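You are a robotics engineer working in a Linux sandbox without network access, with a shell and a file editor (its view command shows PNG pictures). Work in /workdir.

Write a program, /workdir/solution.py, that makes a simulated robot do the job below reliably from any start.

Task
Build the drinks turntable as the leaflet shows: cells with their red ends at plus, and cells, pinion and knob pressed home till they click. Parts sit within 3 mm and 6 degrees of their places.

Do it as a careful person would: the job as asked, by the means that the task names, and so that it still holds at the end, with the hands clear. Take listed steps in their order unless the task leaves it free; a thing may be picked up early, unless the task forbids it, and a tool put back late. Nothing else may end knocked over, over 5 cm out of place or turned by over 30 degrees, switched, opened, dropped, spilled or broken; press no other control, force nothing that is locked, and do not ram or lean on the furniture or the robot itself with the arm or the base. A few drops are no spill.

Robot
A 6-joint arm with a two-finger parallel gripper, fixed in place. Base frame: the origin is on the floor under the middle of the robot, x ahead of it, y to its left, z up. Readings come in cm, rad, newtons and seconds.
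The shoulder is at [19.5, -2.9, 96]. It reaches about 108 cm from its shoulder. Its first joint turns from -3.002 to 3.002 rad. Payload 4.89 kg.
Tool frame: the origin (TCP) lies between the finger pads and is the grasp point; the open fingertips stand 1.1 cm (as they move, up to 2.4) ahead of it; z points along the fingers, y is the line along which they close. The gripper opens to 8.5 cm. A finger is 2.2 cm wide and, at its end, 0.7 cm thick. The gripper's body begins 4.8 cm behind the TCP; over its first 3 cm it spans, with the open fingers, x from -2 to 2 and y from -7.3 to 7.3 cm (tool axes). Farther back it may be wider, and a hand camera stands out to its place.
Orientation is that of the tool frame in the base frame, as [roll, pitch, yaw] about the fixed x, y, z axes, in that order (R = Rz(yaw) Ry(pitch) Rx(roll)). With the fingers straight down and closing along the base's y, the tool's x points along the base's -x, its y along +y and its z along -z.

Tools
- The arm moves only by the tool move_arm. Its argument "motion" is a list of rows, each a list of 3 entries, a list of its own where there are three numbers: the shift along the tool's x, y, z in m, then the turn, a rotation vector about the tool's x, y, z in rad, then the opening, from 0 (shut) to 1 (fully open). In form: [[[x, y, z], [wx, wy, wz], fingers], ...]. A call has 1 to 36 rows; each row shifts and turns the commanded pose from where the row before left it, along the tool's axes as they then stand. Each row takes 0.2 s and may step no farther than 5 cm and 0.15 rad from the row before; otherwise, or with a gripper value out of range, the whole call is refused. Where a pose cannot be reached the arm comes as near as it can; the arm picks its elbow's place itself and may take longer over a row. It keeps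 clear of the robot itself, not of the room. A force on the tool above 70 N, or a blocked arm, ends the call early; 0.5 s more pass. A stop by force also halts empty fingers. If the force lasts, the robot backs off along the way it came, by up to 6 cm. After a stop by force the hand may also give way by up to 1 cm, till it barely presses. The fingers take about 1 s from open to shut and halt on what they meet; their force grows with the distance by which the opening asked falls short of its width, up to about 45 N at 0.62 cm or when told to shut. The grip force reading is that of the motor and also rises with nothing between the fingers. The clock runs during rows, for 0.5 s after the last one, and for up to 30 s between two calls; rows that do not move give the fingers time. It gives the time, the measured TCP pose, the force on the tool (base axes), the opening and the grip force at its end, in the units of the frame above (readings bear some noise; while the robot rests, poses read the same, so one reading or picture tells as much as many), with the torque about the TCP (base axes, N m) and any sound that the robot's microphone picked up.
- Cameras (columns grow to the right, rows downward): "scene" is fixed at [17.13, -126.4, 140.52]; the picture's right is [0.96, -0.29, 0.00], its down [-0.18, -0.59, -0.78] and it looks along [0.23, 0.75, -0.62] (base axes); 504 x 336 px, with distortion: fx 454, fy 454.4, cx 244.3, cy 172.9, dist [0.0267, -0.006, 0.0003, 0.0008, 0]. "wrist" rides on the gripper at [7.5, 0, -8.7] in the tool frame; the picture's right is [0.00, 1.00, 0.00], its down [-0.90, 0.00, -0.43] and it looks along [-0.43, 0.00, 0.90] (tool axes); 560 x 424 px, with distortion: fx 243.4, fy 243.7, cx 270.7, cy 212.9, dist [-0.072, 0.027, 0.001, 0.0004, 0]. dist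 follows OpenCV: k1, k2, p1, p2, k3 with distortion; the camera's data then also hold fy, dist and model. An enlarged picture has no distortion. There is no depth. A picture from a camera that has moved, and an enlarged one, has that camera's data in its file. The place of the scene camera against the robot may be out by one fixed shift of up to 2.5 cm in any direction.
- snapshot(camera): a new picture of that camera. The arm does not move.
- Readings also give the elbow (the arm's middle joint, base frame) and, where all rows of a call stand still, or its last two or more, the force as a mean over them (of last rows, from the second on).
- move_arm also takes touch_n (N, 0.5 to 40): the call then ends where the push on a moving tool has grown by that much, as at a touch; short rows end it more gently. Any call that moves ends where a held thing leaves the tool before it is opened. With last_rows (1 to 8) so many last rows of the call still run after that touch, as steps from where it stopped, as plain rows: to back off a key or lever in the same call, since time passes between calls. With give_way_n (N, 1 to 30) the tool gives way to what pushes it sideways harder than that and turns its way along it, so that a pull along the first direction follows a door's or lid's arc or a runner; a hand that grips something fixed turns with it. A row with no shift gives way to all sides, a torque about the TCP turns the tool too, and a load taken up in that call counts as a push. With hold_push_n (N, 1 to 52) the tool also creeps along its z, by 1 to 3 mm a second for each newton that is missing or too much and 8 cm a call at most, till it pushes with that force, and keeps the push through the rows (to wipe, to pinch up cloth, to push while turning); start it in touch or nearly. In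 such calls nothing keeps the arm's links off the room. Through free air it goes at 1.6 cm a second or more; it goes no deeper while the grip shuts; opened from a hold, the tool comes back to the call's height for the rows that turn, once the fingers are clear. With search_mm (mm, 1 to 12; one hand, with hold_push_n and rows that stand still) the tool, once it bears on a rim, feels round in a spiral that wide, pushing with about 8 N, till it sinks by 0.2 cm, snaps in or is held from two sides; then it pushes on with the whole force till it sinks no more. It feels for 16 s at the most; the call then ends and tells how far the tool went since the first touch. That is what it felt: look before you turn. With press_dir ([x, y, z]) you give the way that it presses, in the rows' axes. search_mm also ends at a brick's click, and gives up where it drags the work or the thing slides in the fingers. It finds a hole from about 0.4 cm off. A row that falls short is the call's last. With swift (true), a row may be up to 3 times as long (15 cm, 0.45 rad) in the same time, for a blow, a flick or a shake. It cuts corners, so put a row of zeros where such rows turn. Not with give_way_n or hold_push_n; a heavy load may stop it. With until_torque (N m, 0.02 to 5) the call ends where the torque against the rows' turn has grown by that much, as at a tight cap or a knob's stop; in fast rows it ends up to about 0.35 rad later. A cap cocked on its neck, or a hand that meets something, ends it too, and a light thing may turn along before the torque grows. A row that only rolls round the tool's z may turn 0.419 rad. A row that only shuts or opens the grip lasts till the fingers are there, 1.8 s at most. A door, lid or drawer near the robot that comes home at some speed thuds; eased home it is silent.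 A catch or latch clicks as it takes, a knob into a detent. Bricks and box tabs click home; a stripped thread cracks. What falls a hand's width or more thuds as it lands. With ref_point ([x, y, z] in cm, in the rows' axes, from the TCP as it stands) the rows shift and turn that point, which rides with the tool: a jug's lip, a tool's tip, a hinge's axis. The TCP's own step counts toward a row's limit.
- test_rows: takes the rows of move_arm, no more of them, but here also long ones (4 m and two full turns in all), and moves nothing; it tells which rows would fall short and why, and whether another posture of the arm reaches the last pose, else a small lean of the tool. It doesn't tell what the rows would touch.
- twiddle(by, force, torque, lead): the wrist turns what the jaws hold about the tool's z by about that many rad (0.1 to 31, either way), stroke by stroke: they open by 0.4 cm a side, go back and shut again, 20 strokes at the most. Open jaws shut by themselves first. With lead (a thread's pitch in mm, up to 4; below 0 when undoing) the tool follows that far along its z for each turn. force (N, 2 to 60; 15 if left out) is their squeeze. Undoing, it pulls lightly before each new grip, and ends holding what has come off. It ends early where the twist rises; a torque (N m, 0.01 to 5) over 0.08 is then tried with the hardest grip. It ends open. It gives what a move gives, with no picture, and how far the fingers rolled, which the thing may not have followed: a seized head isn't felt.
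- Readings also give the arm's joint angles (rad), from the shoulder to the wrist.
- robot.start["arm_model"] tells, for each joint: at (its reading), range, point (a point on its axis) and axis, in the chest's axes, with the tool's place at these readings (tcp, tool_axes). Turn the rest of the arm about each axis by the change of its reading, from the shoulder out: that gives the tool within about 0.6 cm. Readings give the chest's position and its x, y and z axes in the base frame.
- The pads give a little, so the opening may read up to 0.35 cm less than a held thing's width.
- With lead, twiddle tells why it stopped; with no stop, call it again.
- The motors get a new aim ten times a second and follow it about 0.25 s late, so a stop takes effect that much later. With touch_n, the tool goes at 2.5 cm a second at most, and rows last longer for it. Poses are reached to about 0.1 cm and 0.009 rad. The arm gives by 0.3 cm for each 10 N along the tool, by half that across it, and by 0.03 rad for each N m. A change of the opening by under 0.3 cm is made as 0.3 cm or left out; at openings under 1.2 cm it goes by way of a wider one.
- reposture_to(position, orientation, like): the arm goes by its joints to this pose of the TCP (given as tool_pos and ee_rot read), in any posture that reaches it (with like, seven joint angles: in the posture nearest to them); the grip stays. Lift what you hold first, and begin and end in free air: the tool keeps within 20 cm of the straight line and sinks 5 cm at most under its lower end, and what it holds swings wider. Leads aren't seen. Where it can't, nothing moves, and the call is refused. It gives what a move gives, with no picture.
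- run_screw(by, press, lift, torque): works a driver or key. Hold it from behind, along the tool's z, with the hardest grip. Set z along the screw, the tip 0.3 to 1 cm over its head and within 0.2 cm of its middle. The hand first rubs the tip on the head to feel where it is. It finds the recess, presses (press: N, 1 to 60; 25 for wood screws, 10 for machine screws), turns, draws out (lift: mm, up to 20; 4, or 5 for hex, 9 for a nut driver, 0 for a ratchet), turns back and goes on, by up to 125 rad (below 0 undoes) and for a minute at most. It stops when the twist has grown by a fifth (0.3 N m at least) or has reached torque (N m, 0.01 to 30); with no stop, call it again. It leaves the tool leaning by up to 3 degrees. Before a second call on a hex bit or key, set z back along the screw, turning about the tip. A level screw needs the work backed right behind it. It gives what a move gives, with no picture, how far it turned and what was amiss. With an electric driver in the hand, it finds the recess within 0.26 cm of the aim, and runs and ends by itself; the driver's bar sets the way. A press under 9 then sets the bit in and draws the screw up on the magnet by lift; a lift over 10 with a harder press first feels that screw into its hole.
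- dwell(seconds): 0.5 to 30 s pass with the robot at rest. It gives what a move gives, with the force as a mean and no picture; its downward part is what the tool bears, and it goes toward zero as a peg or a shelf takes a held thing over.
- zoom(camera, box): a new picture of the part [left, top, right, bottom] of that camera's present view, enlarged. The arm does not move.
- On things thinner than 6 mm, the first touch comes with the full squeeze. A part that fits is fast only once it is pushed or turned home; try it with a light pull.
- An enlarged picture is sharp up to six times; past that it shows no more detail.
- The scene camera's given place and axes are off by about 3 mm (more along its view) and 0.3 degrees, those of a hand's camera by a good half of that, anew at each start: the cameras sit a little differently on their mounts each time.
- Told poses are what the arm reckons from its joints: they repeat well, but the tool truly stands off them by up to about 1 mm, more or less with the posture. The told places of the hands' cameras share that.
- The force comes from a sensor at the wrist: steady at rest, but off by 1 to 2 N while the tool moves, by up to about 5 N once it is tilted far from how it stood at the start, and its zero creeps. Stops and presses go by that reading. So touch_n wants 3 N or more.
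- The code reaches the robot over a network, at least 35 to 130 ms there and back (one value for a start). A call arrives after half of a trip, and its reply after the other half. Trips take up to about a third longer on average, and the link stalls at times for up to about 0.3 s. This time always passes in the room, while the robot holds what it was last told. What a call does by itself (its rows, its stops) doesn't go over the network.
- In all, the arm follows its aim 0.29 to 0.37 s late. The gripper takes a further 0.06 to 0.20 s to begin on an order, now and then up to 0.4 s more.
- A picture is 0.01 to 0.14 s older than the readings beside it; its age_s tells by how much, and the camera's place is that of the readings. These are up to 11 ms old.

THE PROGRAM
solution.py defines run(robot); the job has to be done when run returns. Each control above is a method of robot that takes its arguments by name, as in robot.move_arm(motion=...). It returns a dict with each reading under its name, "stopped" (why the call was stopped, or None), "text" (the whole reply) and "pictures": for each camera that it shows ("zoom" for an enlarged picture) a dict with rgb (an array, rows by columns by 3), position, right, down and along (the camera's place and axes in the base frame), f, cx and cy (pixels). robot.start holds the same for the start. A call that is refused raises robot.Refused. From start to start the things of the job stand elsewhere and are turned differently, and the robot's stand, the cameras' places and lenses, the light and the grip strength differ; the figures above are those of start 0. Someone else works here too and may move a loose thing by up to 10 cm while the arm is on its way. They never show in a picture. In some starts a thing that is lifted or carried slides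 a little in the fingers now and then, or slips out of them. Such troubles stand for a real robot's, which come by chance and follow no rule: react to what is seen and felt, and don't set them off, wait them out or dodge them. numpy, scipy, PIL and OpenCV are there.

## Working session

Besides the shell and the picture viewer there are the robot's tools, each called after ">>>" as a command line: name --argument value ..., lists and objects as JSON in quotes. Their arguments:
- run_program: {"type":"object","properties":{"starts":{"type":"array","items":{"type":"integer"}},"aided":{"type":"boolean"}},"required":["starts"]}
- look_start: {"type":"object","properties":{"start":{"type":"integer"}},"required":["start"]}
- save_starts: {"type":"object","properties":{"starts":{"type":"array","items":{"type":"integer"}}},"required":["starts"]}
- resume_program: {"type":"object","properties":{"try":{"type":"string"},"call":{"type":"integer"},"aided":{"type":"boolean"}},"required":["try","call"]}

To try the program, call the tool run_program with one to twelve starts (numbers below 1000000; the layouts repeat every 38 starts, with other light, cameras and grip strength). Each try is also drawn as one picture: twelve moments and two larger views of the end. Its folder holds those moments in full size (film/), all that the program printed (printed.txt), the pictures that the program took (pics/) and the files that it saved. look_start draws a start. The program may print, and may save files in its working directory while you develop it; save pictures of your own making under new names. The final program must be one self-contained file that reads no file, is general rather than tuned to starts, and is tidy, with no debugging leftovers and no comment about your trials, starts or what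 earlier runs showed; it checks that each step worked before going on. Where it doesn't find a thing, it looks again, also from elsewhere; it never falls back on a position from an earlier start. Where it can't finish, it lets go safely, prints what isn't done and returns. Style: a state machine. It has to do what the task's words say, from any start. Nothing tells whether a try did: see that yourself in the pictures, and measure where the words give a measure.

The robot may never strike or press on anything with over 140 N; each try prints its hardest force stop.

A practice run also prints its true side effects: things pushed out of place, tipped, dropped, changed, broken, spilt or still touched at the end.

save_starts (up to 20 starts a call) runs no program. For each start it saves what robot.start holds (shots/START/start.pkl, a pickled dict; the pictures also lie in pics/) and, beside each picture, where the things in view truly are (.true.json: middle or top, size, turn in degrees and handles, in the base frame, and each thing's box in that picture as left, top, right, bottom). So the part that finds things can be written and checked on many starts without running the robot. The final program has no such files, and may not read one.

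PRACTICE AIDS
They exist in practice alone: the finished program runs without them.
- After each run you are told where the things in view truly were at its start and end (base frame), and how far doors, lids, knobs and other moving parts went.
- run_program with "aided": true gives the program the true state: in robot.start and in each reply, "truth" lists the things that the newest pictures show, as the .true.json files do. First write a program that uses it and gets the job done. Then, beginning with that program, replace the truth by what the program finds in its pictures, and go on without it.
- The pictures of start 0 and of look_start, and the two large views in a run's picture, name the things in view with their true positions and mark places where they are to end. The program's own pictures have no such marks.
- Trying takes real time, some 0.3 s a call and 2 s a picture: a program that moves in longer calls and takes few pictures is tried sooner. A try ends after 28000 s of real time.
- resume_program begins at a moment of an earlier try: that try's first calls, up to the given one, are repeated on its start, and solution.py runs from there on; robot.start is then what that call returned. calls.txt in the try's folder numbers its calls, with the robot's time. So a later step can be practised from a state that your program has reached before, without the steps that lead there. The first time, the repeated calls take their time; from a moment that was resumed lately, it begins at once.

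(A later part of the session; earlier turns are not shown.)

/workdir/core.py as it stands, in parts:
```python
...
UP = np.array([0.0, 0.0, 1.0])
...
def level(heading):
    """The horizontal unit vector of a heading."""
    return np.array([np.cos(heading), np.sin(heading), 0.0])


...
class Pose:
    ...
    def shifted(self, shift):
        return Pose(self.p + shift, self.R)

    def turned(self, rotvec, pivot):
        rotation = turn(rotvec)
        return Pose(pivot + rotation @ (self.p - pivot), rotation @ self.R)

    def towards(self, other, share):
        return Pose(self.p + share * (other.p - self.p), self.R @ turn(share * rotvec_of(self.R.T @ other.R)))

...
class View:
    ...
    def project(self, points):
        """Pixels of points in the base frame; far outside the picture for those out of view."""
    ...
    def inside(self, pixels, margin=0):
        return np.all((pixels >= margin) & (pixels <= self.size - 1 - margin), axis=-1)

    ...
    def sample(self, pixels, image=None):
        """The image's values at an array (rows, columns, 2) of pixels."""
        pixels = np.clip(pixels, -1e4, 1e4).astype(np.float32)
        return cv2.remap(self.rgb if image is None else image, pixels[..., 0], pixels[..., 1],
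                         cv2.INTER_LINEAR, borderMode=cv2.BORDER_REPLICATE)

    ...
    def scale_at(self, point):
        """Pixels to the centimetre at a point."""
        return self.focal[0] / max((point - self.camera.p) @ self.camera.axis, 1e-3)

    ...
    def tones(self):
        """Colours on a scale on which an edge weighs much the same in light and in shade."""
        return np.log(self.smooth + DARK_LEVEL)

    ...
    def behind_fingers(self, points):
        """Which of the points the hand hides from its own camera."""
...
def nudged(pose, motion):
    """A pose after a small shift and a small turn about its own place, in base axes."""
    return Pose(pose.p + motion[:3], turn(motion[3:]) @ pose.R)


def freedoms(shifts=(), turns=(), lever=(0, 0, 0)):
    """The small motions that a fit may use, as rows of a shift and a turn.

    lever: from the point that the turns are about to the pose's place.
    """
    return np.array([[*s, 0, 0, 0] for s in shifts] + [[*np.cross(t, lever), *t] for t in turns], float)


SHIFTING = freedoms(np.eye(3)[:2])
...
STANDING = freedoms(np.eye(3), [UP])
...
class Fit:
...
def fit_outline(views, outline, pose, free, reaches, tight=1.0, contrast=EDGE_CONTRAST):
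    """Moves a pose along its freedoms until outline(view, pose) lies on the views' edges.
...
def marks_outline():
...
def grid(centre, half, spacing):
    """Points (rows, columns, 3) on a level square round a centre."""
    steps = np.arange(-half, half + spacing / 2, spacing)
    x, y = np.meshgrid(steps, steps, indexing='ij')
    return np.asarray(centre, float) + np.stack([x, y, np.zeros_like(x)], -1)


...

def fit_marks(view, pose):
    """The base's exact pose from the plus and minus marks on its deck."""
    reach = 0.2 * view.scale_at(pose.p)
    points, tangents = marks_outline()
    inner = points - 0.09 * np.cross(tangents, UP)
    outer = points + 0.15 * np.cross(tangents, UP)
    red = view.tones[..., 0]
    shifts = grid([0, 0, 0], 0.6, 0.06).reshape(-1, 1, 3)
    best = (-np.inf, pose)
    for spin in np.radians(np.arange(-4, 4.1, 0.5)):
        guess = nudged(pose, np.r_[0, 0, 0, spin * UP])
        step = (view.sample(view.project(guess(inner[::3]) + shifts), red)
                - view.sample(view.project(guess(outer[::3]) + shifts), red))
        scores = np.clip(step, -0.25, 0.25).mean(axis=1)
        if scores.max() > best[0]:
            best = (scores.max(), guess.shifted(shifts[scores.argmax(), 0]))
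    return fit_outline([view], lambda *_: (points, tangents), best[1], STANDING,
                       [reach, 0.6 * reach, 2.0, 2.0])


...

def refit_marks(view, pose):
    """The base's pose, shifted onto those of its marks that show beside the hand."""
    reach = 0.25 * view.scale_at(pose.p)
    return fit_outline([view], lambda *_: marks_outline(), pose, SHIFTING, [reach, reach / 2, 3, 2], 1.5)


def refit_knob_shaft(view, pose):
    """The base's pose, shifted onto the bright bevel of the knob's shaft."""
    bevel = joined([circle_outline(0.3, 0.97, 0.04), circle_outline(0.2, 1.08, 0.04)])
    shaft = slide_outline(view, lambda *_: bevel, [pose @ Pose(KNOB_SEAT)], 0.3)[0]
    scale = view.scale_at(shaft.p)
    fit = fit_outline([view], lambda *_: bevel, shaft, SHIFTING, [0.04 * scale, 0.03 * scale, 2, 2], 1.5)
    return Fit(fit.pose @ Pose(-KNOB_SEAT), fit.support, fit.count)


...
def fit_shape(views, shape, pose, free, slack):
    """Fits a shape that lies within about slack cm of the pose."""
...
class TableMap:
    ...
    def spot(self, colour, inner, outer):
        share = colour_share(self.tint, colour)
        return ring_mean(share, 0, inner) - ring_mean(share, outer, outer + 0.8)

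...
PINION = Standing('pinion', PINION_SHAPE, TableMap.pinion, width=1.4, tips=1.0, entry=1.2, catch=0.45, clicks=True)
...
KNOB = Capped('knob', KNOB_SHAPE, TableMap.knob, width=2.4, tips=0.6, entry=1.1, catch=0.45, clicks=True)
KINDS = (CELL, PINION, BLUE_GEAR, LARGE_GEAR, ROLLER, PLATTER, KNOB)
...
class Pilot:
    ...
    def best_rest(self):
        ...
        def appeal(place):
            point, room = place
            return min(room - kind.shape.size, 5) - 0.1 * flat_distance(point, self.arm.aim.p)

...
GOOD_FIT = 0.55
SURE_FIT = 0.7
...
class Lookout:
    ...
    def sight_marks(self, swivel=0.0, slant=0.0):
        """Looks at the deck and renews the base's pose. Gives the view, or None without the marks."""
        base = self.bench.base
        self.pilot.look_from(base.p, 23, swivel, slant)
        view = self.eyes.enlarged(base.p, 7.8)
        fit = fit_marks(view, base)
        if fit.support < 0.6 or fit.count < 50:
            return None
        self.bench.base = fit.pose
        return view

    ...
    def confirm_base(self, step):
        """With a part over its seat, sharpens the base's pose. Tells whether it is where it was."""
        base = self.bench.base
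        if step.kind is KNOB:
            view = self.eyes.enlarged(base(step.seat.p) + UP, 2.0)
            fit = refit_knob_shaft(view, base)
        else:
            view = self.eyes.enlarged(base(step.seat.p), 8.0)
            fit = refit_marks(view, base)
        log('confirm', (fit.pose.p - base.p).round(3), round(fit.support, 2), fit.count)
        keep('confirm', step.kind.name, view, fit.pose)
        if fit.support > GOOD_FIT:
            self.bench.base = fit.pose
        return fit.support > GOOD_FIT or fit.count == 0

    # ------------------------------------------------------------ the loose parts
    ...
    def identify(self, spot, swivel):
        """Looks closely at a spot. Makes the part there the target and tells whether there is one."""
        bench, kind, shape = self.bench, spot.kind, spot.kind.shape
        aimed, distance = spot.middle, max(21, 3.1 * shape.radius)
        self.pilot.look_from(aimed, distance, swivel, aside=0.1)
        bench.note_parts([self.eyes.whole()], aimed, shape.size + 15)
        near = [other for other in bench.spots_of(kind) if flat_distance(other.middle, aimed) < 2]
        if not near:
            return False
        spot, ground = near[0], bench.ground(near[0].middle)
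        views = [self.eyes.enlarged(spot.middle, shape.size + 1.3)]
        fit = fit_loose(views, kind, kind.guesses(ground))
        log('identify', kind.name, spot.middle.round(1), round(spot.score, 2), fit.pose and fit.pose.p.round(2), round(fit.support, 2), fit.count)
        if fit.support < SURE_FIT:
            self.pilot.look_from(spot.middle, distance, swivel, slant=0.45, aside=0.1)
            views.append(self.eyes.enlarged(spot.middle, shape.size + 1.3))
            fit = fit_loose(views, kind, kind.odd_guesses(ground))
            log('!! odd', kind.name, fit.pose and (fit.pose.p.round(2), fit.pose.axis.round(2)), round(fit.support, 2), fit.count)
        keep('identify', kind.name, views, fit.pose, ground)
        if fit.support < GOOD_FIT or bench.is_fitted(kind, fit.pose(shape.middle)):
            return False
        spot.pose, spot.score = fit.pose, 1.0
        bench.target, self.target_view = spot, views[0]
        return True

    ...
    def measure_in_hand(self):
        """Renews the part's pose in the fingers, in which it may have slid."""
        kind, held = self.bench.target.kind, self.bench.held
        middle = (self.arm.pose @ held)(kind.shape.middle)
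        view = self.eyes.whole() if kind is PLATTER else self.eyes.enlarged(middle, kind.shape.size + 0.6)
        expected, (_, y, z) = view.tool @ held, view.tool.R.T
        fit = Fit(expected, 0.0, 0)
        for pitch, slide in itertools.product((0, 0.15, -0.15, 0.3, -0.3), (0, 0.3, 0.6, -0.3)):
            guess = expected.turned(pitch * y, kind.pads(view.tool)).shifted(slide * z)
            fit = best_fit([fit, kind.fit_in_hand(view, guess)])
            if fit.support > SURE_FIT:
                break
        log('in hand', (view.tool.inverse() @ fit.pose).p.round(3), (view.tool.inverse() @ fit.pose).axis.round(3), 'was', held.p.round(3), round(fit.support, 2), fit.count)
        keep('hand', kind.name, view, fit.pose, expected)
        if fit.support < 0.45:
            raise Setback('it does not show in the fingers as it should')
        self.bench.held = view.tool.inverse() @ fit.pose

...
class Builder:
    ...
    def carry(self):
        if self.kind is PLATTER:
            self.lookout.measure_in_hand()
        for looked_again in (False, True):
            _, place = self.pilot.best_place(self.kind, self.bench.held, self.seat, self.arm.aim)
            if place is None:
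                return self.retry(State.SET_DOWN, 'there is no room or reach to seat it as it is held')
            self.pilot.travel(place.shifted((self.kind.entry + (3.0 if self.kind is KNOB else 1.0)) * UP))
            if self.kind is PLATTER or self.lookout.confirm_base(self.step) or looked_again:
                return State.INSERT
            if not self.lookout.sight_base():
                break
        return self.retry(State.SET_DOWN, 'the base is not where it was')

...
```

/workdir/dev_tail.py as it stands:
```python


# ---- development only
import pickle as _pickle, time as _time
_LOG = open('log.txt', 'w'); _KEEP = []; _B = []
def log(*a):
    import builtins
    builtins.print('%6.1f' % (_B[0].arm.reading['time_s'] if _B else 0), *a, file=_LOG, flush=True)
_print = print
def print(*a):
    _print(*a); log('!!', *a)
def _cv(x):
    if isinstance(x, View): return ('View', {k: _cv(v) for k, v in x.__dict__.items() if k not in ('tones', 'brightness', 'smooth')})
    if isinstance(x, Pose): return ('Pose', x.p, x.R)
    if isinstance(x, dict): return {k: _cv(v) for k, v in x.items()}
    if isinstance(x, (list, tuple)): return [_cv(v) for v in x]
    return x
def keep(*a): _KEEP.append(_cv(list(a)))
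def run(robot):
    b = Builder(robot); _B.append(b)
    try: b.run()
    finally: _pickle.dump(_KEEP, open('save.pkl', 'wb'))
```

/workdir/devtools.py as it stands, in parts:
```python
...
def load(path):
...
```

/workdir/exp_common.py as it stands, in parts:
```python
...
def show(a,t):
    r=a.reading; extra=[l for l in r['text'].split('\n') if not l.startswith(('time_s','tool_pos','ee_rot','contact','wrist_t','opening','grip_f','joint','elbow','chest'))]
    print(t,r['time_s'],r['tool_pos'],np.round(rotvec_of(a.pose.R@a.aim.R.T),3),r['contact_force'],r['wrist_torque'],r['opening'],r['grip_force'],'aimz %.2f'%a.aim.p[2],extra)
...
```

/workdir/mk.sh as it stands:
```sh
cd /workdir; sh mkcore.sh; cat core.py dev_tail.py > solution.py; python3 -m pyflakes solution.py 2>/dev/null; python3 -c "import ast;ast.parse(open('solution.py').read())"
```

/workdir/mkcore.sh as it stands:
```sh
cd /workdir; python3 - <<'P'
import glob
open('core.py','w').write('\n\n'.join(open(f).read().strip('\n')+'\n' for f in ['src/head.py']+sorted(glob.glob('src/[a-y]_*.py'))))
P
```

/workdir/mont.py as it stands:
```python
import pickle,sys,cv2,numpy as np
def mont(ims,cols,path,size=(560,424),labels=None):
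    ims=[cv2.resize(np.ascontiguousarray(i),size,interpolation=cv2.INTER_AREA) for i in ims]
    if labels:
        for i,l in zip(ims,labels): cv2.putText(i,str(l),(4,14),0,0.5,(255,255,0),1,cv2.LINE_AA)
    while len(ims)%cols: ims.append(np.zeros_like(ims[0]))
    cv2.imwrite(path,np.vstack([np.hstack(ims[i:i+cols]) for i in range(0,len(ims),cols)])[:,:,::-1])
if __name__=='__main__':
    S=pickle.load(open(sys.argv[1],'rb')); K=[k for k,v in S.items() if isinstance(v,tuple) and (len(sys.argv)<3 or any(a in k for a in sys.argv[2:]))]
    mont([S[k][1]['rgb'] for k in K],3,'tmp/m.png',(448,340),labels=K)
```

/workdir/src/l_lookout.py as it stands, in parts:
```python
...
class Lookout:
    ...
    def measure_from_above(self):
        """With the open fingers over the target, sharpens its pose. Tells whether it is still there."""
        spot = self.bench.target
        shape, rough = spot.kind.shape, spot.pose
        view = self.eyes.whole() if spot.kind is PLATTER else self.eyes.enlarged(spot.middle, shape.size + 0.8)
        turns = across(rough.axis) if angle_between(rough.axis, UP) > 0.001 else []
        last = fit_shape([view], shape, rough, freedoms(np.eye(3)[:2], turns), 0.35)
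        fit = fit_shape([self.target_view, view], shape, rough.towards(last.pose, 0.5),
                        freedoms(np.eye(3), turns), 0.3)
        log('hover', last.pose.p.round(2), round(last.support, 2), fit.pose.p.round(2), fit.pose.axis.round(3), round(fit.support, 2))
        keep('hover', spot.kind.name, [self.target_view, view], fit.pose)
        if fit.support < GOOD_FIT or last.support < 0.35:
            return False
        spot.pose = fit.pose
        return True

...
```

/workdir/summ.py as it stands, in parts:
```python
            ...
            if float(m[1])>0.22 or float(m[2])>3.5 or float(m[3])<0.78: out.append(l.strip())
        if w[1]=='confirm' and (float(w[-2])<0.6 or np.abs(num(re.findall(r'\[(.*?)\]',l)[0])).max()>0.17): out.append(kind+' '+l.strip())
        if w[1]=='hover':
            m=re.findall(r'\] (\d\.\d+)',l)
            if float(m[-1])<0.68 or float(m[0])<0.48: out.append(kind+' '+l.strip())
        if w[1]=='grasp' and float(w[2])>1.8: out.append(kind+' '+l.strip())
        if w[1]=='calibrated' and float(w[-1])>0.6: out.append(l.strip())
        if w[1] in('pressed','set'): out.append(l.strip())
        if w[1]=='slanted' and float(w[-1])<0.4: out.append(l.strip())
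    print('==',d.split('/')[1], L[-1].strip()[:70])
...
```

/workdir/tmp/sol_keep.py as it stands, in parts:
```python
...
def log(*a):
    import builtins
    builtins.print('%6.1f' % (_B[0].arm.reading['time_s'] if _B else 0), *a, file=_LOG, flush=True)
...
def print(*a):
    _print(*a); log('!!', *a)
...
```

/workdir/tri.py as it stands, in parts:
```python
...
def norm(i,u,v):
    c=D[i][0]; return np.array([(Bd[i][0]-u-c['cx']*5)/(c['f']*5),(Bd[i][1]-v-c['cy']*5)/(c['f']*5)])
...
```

```bash
cd /workdir && python3 summ.py 023; sed -n 1,50p runs/023_start13/log.txt | cut -c1-170; grep -A14 "laid down" runs/023_start6/log.txt | cut -c1-170;  grep -B8 "laid down" runs/023_start6/log.txt | cut -c1-170
```

```text
== 023_start6 713.4 !! The turntable is built.
    cell 62.0 grasp inf None
    80.2 !! cell: it has to be laid down anew
    82.9 set down (array([ 30.5, -52.5,  76.6]), array([ 0.,  0., -1.]))
    roller 377.4 grasp 2.44 (array([ 37.6, -59.3,  77.3]), array([ 0. , -0.1, -1. ]), 3.4000000000000004)
== 023_start7 675.9 !! The turntable is built.
    roller 335.1 grasp 1.83 (array([ 53.4, -54.2,  77.3]), array([ 0. , -0.1, -1. ]), 3.4000000000000004)
== 023_start13 715.4 !! The turntable is built.
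    cell 64.0 hover [ 43.28 -43.39  74.  ] 0.46 [ 42.98 -43.38  74.71] [0.999 0.035 0.022] 0.98
    cell 80.3 confirm [-0.101 -0.148  0.   ] 0.47 58
    83.5 !! cell: the base is not where it was
    87.8 set down (array([ 34.9, -79.3,  76.7]), array([-0.,  0., -1.]))
    107.9 seated cell [-0.1   4.61  1.35] miss 0.34 tilt 1.9 0.35 332
    107.9 !! cell: it is not in its seat
    706.9 pressed -0.12 True
== 023_start14 661.9 !! The turntable is built.
   0.0 state FIND_BASE
   6.5 state CALIBRATE
  29.8 calibrated [ 51.49 -54.51  76.83] -90.0 [ 7.37  0.   -8.63] 0.35
  29.8 state SURVEY
  49.9 survey 1 64 [('cell', 0.82), ('cell', 0.78), ('pinion', 0.8), ('blue gear', 0.82), ('large gear', 0.81), ('large gear', 0.48), ('roller', 0.79), ('roller', 0.79), 
  49.9 state FIND_PART
  58.7 identify cell [ 42.9 -43.3  75. ] 0.92 [ 43.01 -43.46  74.  ] 0.72 171
  58.7 state GRASP
  58.7 grasp 0.55 (array([ 43. , -43.5,  76. ]), array([ 0.,  0., -1.]), 2.15)
  64.0 hover [ 43.28 -43.39  74.  ] 0.46 [ 42.98 -43.38  74.71] [0.999 0.035 0.022] 0.98
  71.3 down False [ 0.01 -0.01  0.  ]
  72.8 grip 1.44 38.0
  75.0 state CARRY
  80.3 confirm [-0.101 -0.148  0.   ] 0.47 58
  83.5 !! cell: the base is not where it was
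  83.5 state SET_DOWN
  87.8 set down (array([ 34.9, -79.3,  76.7]), array([-0.,  0., -1.]))
  98.0 state FIND_BASE
 103.8 state CHECK
 107.9 slanted [0.01 0.   0.  ] 1.0
 107.9 seated cell [-0.1   4.61  1.35] miss 0.34 tilt 1.9 0.35 332
 107.9 !! cell: it is not in its seat
 107.9 state FIND_PART
 111.9 identify cell [ 35.1 -79.2  75.1] 0.84 [ 35.08 -79.16  74.49] 0.86 172
 111.9 state GRASP
 111.9 grasp 0.14 (array([ 35.1, -79.2,  76.5]), array([ 0., -0., -1.]), 2.75)
 116.4 hover [ 35.18 -79.32  74.49] 0.83 [ 35.08 -79.18  74.76] [ 0.505 -0.863  0.012] 0.98
 124.9 down False [ 0.03 -0.02  0.08]
 126.6 grip 1.44 37.8
 128.7 state CARRY
 132.5 confirm [-0.01   0.019  0.   ] 0.97 58
 132.5 state INSERT
 132.5 in hand [0.025 0.012 2.102] [-1.     0.001  0.002] was [ 0.044 -0.029  2.071] 0.79 109
 138.3 entry [ 0.   -0.05  1.46] [ 0. -0. -1.]
 145.0    gap 0.56 [0.5 0.9 4. ] 0
 146.1    gap 0.47 [0.  1.5 5.3] 0
 147.2    gap 0.23 [-0.1  1.1  4. ] 0
 148.3    gap 0.04 [-0.2  1.6  4.7] 1
 149.4    gap 0.04 [-0.6  2.4  7. ] 1
 150.5    gap 0.03 [-1.2  3.4 10.5] 1
 151.6    gap 0.02 [-1.9  2.4 13.6] 1
 152.7    gap 0.00 [-3.   2.8 17.5] 1
 153.8 inserted 0.0 True
 156.8 state CHECK
 161.7 slanted [-0.   -0.04  0.  ] 0.99
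 161.7 seated cell [-0.02  4.73  1.09] miss 0.06 tilt 2.0 0.96 332
 161.7 state FIND_PART
 165.1 identify cell [ 51.3 -25.7  75. ] 0.89 [ 51.31 -25.76  74.62] 0.8 170
 165.1 state GRASP
 165.1 grasp 0.33 (array([ 51.3, -25.8,  76.6]), array([ 0.,  0., -1.]), 2.75)
  80.2 !! cell: it has to be laid down anew
  80.2 state SET_DOWN
  82.9 set down (array([ 30.5, -52.5,  76.6]), array([ 0.,  0., -1.]))
  93.5 state FIND_PART
  97.0 identify cell [ 29.1 -54.2  74.9] 0.87 [ 29.23 -54.17  74.68] 0.79 174
  97.0 state GRASP
  97.0 grasp 0.45 (array([ 29.2, -54.2,  76.7]), array([ 0.,  0., -1.]), 2.75)
 104.2 hover [ 29.25 -54.23  74.68] 0.83 [ 29.26 -54.21  74.61] [0.5   0.866 0.029] 0.99
 112.7 down False [-0.01 -0.01  0.06]
 114.5 grip 1.44 40.8
 116.6 state CARRY
 123.9 confirm [ 0.041 -0.022  0.   ] 0.9 60
 123.9 state INSERT
 123.9 in hand [-0.023 -0.008  2.071] [-1.    -0.003  0.001] was [-0.003 -0.011  2.034] 0.75 110
 129.9 entry [-0.02 -0.03  1.45] [ 0. -0. -1.]
  53.2 state FIND_PART
  62.0 identify cell [ 33.9 -46.6  75. ] 0.89 [ 33.81 -46.63  74.44] 0.85 173
  62.0 state GRASP
  62.0 grasp inf None
  62.0 grasp 0.03 (array([ 35.1, -44.9,  76.4]), array([-0.,  0., -1.]), np.float64(2.754))
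  67.8 hover [ 33.75 -46.71  74.44] 0.81 [ 33.8  -46.63  74.59] [ 0.595  0.804 -0.021] 0.94
  76.4 down False [-0.  0. -0.]
  78.1 grip 1.44 40.7
  80.2 !! cell: it has to be laid down anew
```

View /workdir/runs/023_start13/film.png

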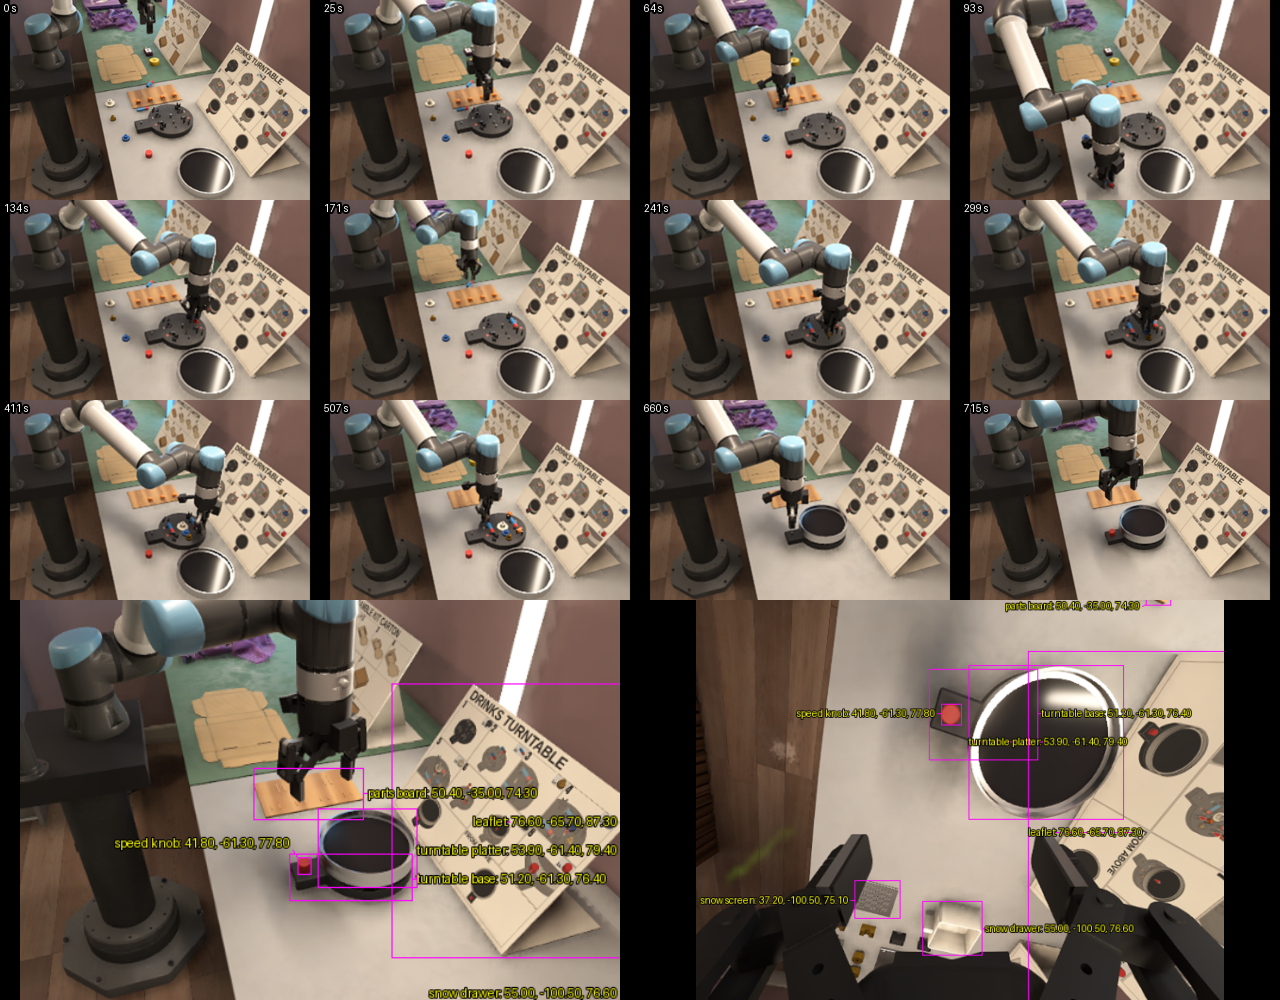

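```bash
cd /workdir && cat > t_confirm.py <<'E'
from devtools import *
import core,glob,time
core.log=lambda *a:None; core.keep=lambda *a:None
rng=np.random.default_rng(0)
def lighter(view,pose):
    points,tangents=marks_outline()
    inner,outer=(pose(points+k*np.cross(tangents,UP)) for k in (-0.09,0.15))
    shown=view.inside(view.project(outer),3)&~view.behind_fingers(outer)
    if not shown.any(): return 0
    a,b=(view.sample(view.project(p[None,shown]),view.tones[...,0]) for p in (inner,outer))
    return float(np.mean(a-b>0.12))
T=[];F=[];KT=[];KF=[]
for d in sorted(glob.glob('runs/02[23]_start*')):
    for k in load(d+'/save.pkl'):
        if k[0]!='confirm': continue
        v,pose=k[2],k[3]
        f=refit_knob_shaft if k[1]=='knob' else refit_marks
        r=f(v,pose); (KT if k[1]=='knob' else T).append((r.support,lighter(v,r.pose),r.count,d,k[1]))
        for _ in range(4 if k[1]!='knob' else 30):
            p=pose.shifted(rng.uniform(0.8,10)*level(rng.uniform(0,6.3)))
            r=f(v,p); (KF if k[1]=='knob' else F).append((r.support,lighter(v,r.pose),r.count))
print(len(T)); 
for t in sorted(T)[:8]: print(t)
for t in sorted(T,key=lambda t:t[1])[:8]: print(t)
F=np.array(F); F=F[F[:,2]>0]; print(np.quantile(F[:,0],[.5,.9,.97,.99,1]),np.quantile(F[:,1],[.5,.9,.97,.99,1]))
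print([ (round(t[0],2),t[2]) for t in KT]); KF=np.array(KF); KF=KF[KF[:,2]>0]; print(np.quantile(KF[:,0],[.5,.9,.97,.99,1]))
print('counts',sorted(t[2] for t in T)[:20])
E
python3 t_confirm.py; cat runs/02[23]_start*/log.txt | grep identify | grep -v None | awk '{print $3, $(NF-1)}' | tr -d ',' | sort | awk '{a[$1]=a[$1]" "$2} END{for(k in a) print k, substr(a[k],1,120)}'
```

```text
119
(0.0, 1.0, 0, 'runs/022_start1', 'roller')
(0.4482758620689655, 0.13793103448275862, 58, 'runs/023_start13', 'cell')
(0.8362068965517241, 1.0, 116, 'runs/022_start5', 'blue gear')
(0.8793103448275862, 0.8620689655172413, 58, 'runs/023_start13', 'cell')
(0.8870967741935484, 0.8333333333333334, 62, 'runs/022_start13', 'cell')
(0.896551724137931, 0.8225806451612904, 58, 'runs/023_start14', 'cell')
(0.896551724137931, 0.8412698412698413, 58, 'runs/022_start11', 'cell')
(0.896551724137931, 0.8620689655172413, 58, 'runs/022_start1', 'cell')
(0.4482758620689655, 0.13793103448275862, 58, 'runs/023_start13', 'cell')
(0.9310344827586207, 0.819672131147541, 58, 'runs/022_start5', 'cell')
(0.896551724137931, 0.8225806451612904, 58, 'runs/023_start14', 'cell')
(0.8870967741935484, 0.8333333333333334, 62, 'runs/022_start13', 'cell')
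(0.9714285714285714, 0.8333333333333334, 35, 'runs/023_start6', 'roller')
(0.896551724137931, 0.8412698412698413, 58, 'runs/022_start11', 'cell')
(0.8983050847457628, 0.8448275862068966, 59, 'runs/022_start10', 'cell')
(0.896551724137931, 0.8620689655172413, 58, 'runs/022_start1', 'cell')
[0.28125    0.5625     0.67448276 0.76423077 0.875     ] [0.06666667 0.22413793 0.36491379 0.47624633 0.72727273]
[(0.97, 78), (0.94, 78), (0.87, 78), (0.97, 78), (0.96, 78), (0.96, 78), (0.99, 78), (0.99, 78), (0.96, 78), (0.97, 78), (0.99, 78), (0.96, 78), (0.94, 78), (0.97, 78)]
[0.23980344 0.52333333 0.62625    0.67695385 0.68      ]
counts [0, 26, 26, 26, 26, 26, 26, 26, 26, 26, 26, 26, 26, 26, 26, 26, 26, 28, 28, 29]
platter  0.79 0.81 0.87 0.88 0.89 0.89 0.9 0.94 0.95 0.95 0.95 0.96 0.97
pinion  0.94 0.96 0.97 0.98
cell  0.49 0.64 0.67 0.7 0.72 0.73 0.75 0.75 0.76 0.79 0.79 0.8 0.8 0.8 0.81 0.82 0.82 0.83 0.83 0.83 0.84 0.85 0.85 0.85 0.8
large  0.87 0.89 0.9 0.91 0.91 0.92 0.92 0.93 0.94 0.95 0.96 0.97 0.97
roller  0.77 0.8 0.81 0.81 0.81 0.81 0.81 0.81 0.81 0.82 0.82 0.82 0.82 0.82 0.84 0.84 0.85 0.85 0.85 0.85 0.86 0.86 0.86 0.87 
knob  0.88 0.89 0.93 0.94 0.95 0.95 0.95 0.95 0.95 0.96 0.96 0.97 0.97
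brass  0.94 0.95 0.96 0.96 0.96 0.97 0.98 0.98 0.99 1.0
blue  0.94 0.95 0.96 0.96 0.97 0.98 0.98 0.98 0.98 0.99 0.99 0.99 0.99 1.0
```

```bash
cd /workdir && python3 - <<'P'
s=open('src/d_base.py').read()
s=s.replace('''def fit_marks(view, pose):
    """The base's exact pose from the plus and minus marks on its deck."""
    reach = 0.2 * view.scale_at(pose.p)
    points, tangents = marks_outline()
    inner = points - 0.09 * np.cross(tangents, UP)
    outer = points + 0.15 * np.cross(tangents, UP)
    red = view.tones[..., 0]
    shifts = grid([0, 0, 0], 0.6, 0.06).reshape(-1, 1, 3)
    best = (-np.inf, pose)
    for spin in np.radians(np.arange(-4, 4.1, 0.5)):
        guess = nudged(pose, np.r_[0, 0, 0, spin * UP])
        step = (view.sample(view.project(guess(inner[::3]) + shifts), red)
                - view.sample(view.project(guess(outer[::3]) + shifts), red))
        scores = np.clip(step, -0.25, 0.25).mean(axis=1)
        if scores.max() > best[0]:
            best = (scores.max(), guess.shifted(shifts[scores.argmax(), 0]))
    return fit_outline([view], lambda *_: (points, tangents), best[1], STANDING,
                       [reach, 0.6 * reach, 2.0, 2.0])
''','''def lightness_of_marks(view, pose, shifts, every=1):
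    """For each shift of the base, how much lighter than the deck the marks are at their edges."""
    points, tangents = (column[::every] for column in marks_outline())
    inner, outer = (view.project(pose(points + out * np.cross(tangents, UP)) + shifts[:, None])
                    for out in (-0.09, 0.15))
    return view.sample(inner, view.tones[..., 0]) - view.sample(outer, view.tones[..., 0])


def refit_marks(view, pose, free=SHIFTING, tight=1.5):
    """The base's pose, moved onto those of its marks that show. Only light marks support it."""
    reach = 0.22 * view.scale_at(pose.p)
    fit = fit_outline([view], lambda *_: marks_outline(), pose, free, [reach, reach / 2, 2.5, 2], tight)
    points = fit.pose(marks_outline()[0])
    shown = view.inside(view.project(points), 3) & ~view.behind_fingers(points)
    lighter = lightness_of_marks(view, fit.pose, np.zeros((1, 3)))[0] > 0.12
    return Fit(fit.pose, min(fit.support, lighter[shown].sum() / max(shown.sum(), 1)), fit.count)


def fit_marks(view, pose):
    """The base's exact pose from the plus and minus marks on its deck."""
    shifts = grid([0, 0, 0], 0.6, 0.06).reshape(-1, 3)
    guesses = [pose.turned(spin * UP, pose.p) for spin in np.radians(np.arange(-4, 4.1, 0.5))]
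    scores = np.array([np.clip(lightness_of_marks(view, guess, shifts, 3), -0.25, 0.25).mean(axis=1)
                       for guess in guesses])
    spin, shift = np.unravel_index(scores.argmax(), scores.shape)
    return refit_marks(view, guesses[spin].shifted(shifts[shift]), STANDING, 1.0)
''')
a=s.index('def refit_marks(view, pose):\n'); b=s.index('def refit_knob_shaft')
s=s[:a]+s[b:]
open('src/d_base.py','w').write(s)

s=open('src/l_lookout.py').read()
s=s.replace('''        if fit.support > GOOD_FIT:
            self.bench.base = fit.pose
        return fit.support > GOOD_FIT or fit.count == 0
''','''        if fit.support > SURE_FIT:
            self.bench.base = fit.pose
        return fit.support > SURE_FIT
''')
s=s.replace('''        fit = fit_marks(view, base)
''','''        fit = fit_marks(view, base)
        log('marks', round(fit.support, 2), fit.count, (fit.pose.p - base.p).round(2))
''')
s=s.replace('''        spot.pose, spot.score = fit.pose, 1.0
''','''        sight = fit.pose.p - views[0].camera.p
        sunk = max(0.0, bench.table - fit.pose(shape.points)[:, 2].min())
        spot.pose, spot.score = fit.pose.shifted(sunk * sight / sight[2]), 1.0
''')
open('src/l_lookout.py','w').write(s)
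s=open('src/m_builder.py').read()
s=s.replace("(3.0 if self.kind is KNOB else 1.0)","(3.5 if self.kind is KNOB else 1.0)")
open('src/m_builder.py','w').write(s)
s=open('src/k_pilot.py').read()
s=s.replace("return min(room - kind.shape.size, 5) - 0.1 * flat_distance","return min(room - kind.shape.size, 5) - 0.06 * flat_distance")
open('src/k_pilot.py','w').write(s)
P
sh mk.sh
cat > t_hover.py <<'E'
from devtools import *
import core,glob,time
core.log=lambda *a:None; core.keep=lambda *a:None
rng=np.random.default_rng(0)
KN={k.name:k for k in KINDS}; KN['brass pinion']=PINION
R={}
for d in sorted(glob.glob('runs/02[023]_start*')):
    for k in load(d+'/save.pkl'):
        if k[0]!='hover': continue
        kind=KN[k[1]]; (v0,v),pose=k[2],k[3]
        r=fit_shape([v],kind.shape,pose,SHIFTING,0.1)
        p=pose.shifted(rng.uniform(1,4)*level(rng.uniform(0,6.3)))
        f=fit_shape([v],kind.shape,p,SHIFTING,0.35)
        R.setdefault(kind.name,[]).append((r.support,np.linalg.norm(r.pose.p-pose.p),f.support))
for n,r in R.items():
    r=np.array(r); print(n,np.sort(r[:,0])[:9].round(2),np.sort(r[:,1])[-4:].round(2),'false',np.sort(r[:,2])[-5:].round(2))
E
python3 t_hover.py; grep -h "no longer" runs/02[023]_start*/log.txt
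```

```text
cell [0.06 0.66 0.66 0.68 0.68 0.71 0.72 0.74 0.74] [0.02 0.02 0.02 0.03] false [0.32 0.35 0.47 0.52 0.54]
pinion [0.   0.94 0.96 0.96 0.97 0.97 0.97 0.97 0.97] [0.01 0.01 0.01 0.01] false [0.12 0.12 0.13 0.18 0.2 ]
blue gear [0.   0.9  0.92 0.92 0.92 0.92 0.93 0.93 0.93] [0.01 0.01 0.01 0.02] false [0.11 0.12 0.13 0.14 0.17]
large gear [0.87 0.88 0.88 0.89 0.9  0.9  0.9  0.91 0.91] [0.02 0.02 0.03 0.04] false [0.12 0.12 0.14 0.15 0.18]
roller [0.76 0.81 0.83 0.84 0.84 0.84 0.85 0.85 0.85] [0.01 0.01 0.01 0.02] false [0.46 0.48 0.49 0.59 0.67]
platter [0.75 0.75 0.78 0.8  0.81 0.85 0.85 0.85 0.85] [0.05 0.05 0.05 0.06] false [0.31 0.31 0.31 0.33 0.34]
knob [0.56 0.65 0.69 0.72 0.72 0.74 0.75 0.75 0.81] [0.02 0.02 0.02 0.02] false [0.22 0.23 0.24 0.26 0.32]
  65.2 !! cell, grasp: the part no longer lies where it was seen
 235.8 !! blue gear, grasp: the part no longer lies where it was seen
 168.2 !! brass pinion, grasp: the part no longer lies where it was seen
```

```bash
cd /workdir && python3 - <<'P'
s=open('src/l_lookout.py').read()
s=s.replace('''        last = fit_shape([view], shape, rough, freedoms(np.eye(3)[:2], turns), 0.35)
        fit = fit_shape([self.target_view, view], shape, rough.towards(last.pose, 0.5),
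                        freedoms(np.eye(3), turns), 0.3)
''','''        guess = rough.towards(fit_shape([view], shape, rough, freedoms(np.eye(3)[:2], turns), 0.35).pose, 0.5)
        fit = fit_shape([self.target_view, view], shape, guess, freedoms(np.eye(3), turns), 0.3)
        last = fit_shape([view], shape, fit.pose, SHIFTING, 0.1)
''').replace("last.support < 0.35","last.support < 0.45")
open('src/l_lookout.py','w').write(s)
s=open('summ.py').read()
s=s.replace("float(m[0])<0.48","float(m[0])<0.6").replace("float(w[-2])<0.6 or","float(w[-2])<0.76 or").replace("float(w[2])>1.8","float(w[2])>2.6")
s=s.replace("        if w[1]=='slanted'","        if w[1]=='marks' and float(w[2])<0.75: out.append(l.strip())\n        if w[1]=='slanted'")
open('summ.py','w').write(s)
P
sh mk.sh
```

```text
(no output)
```

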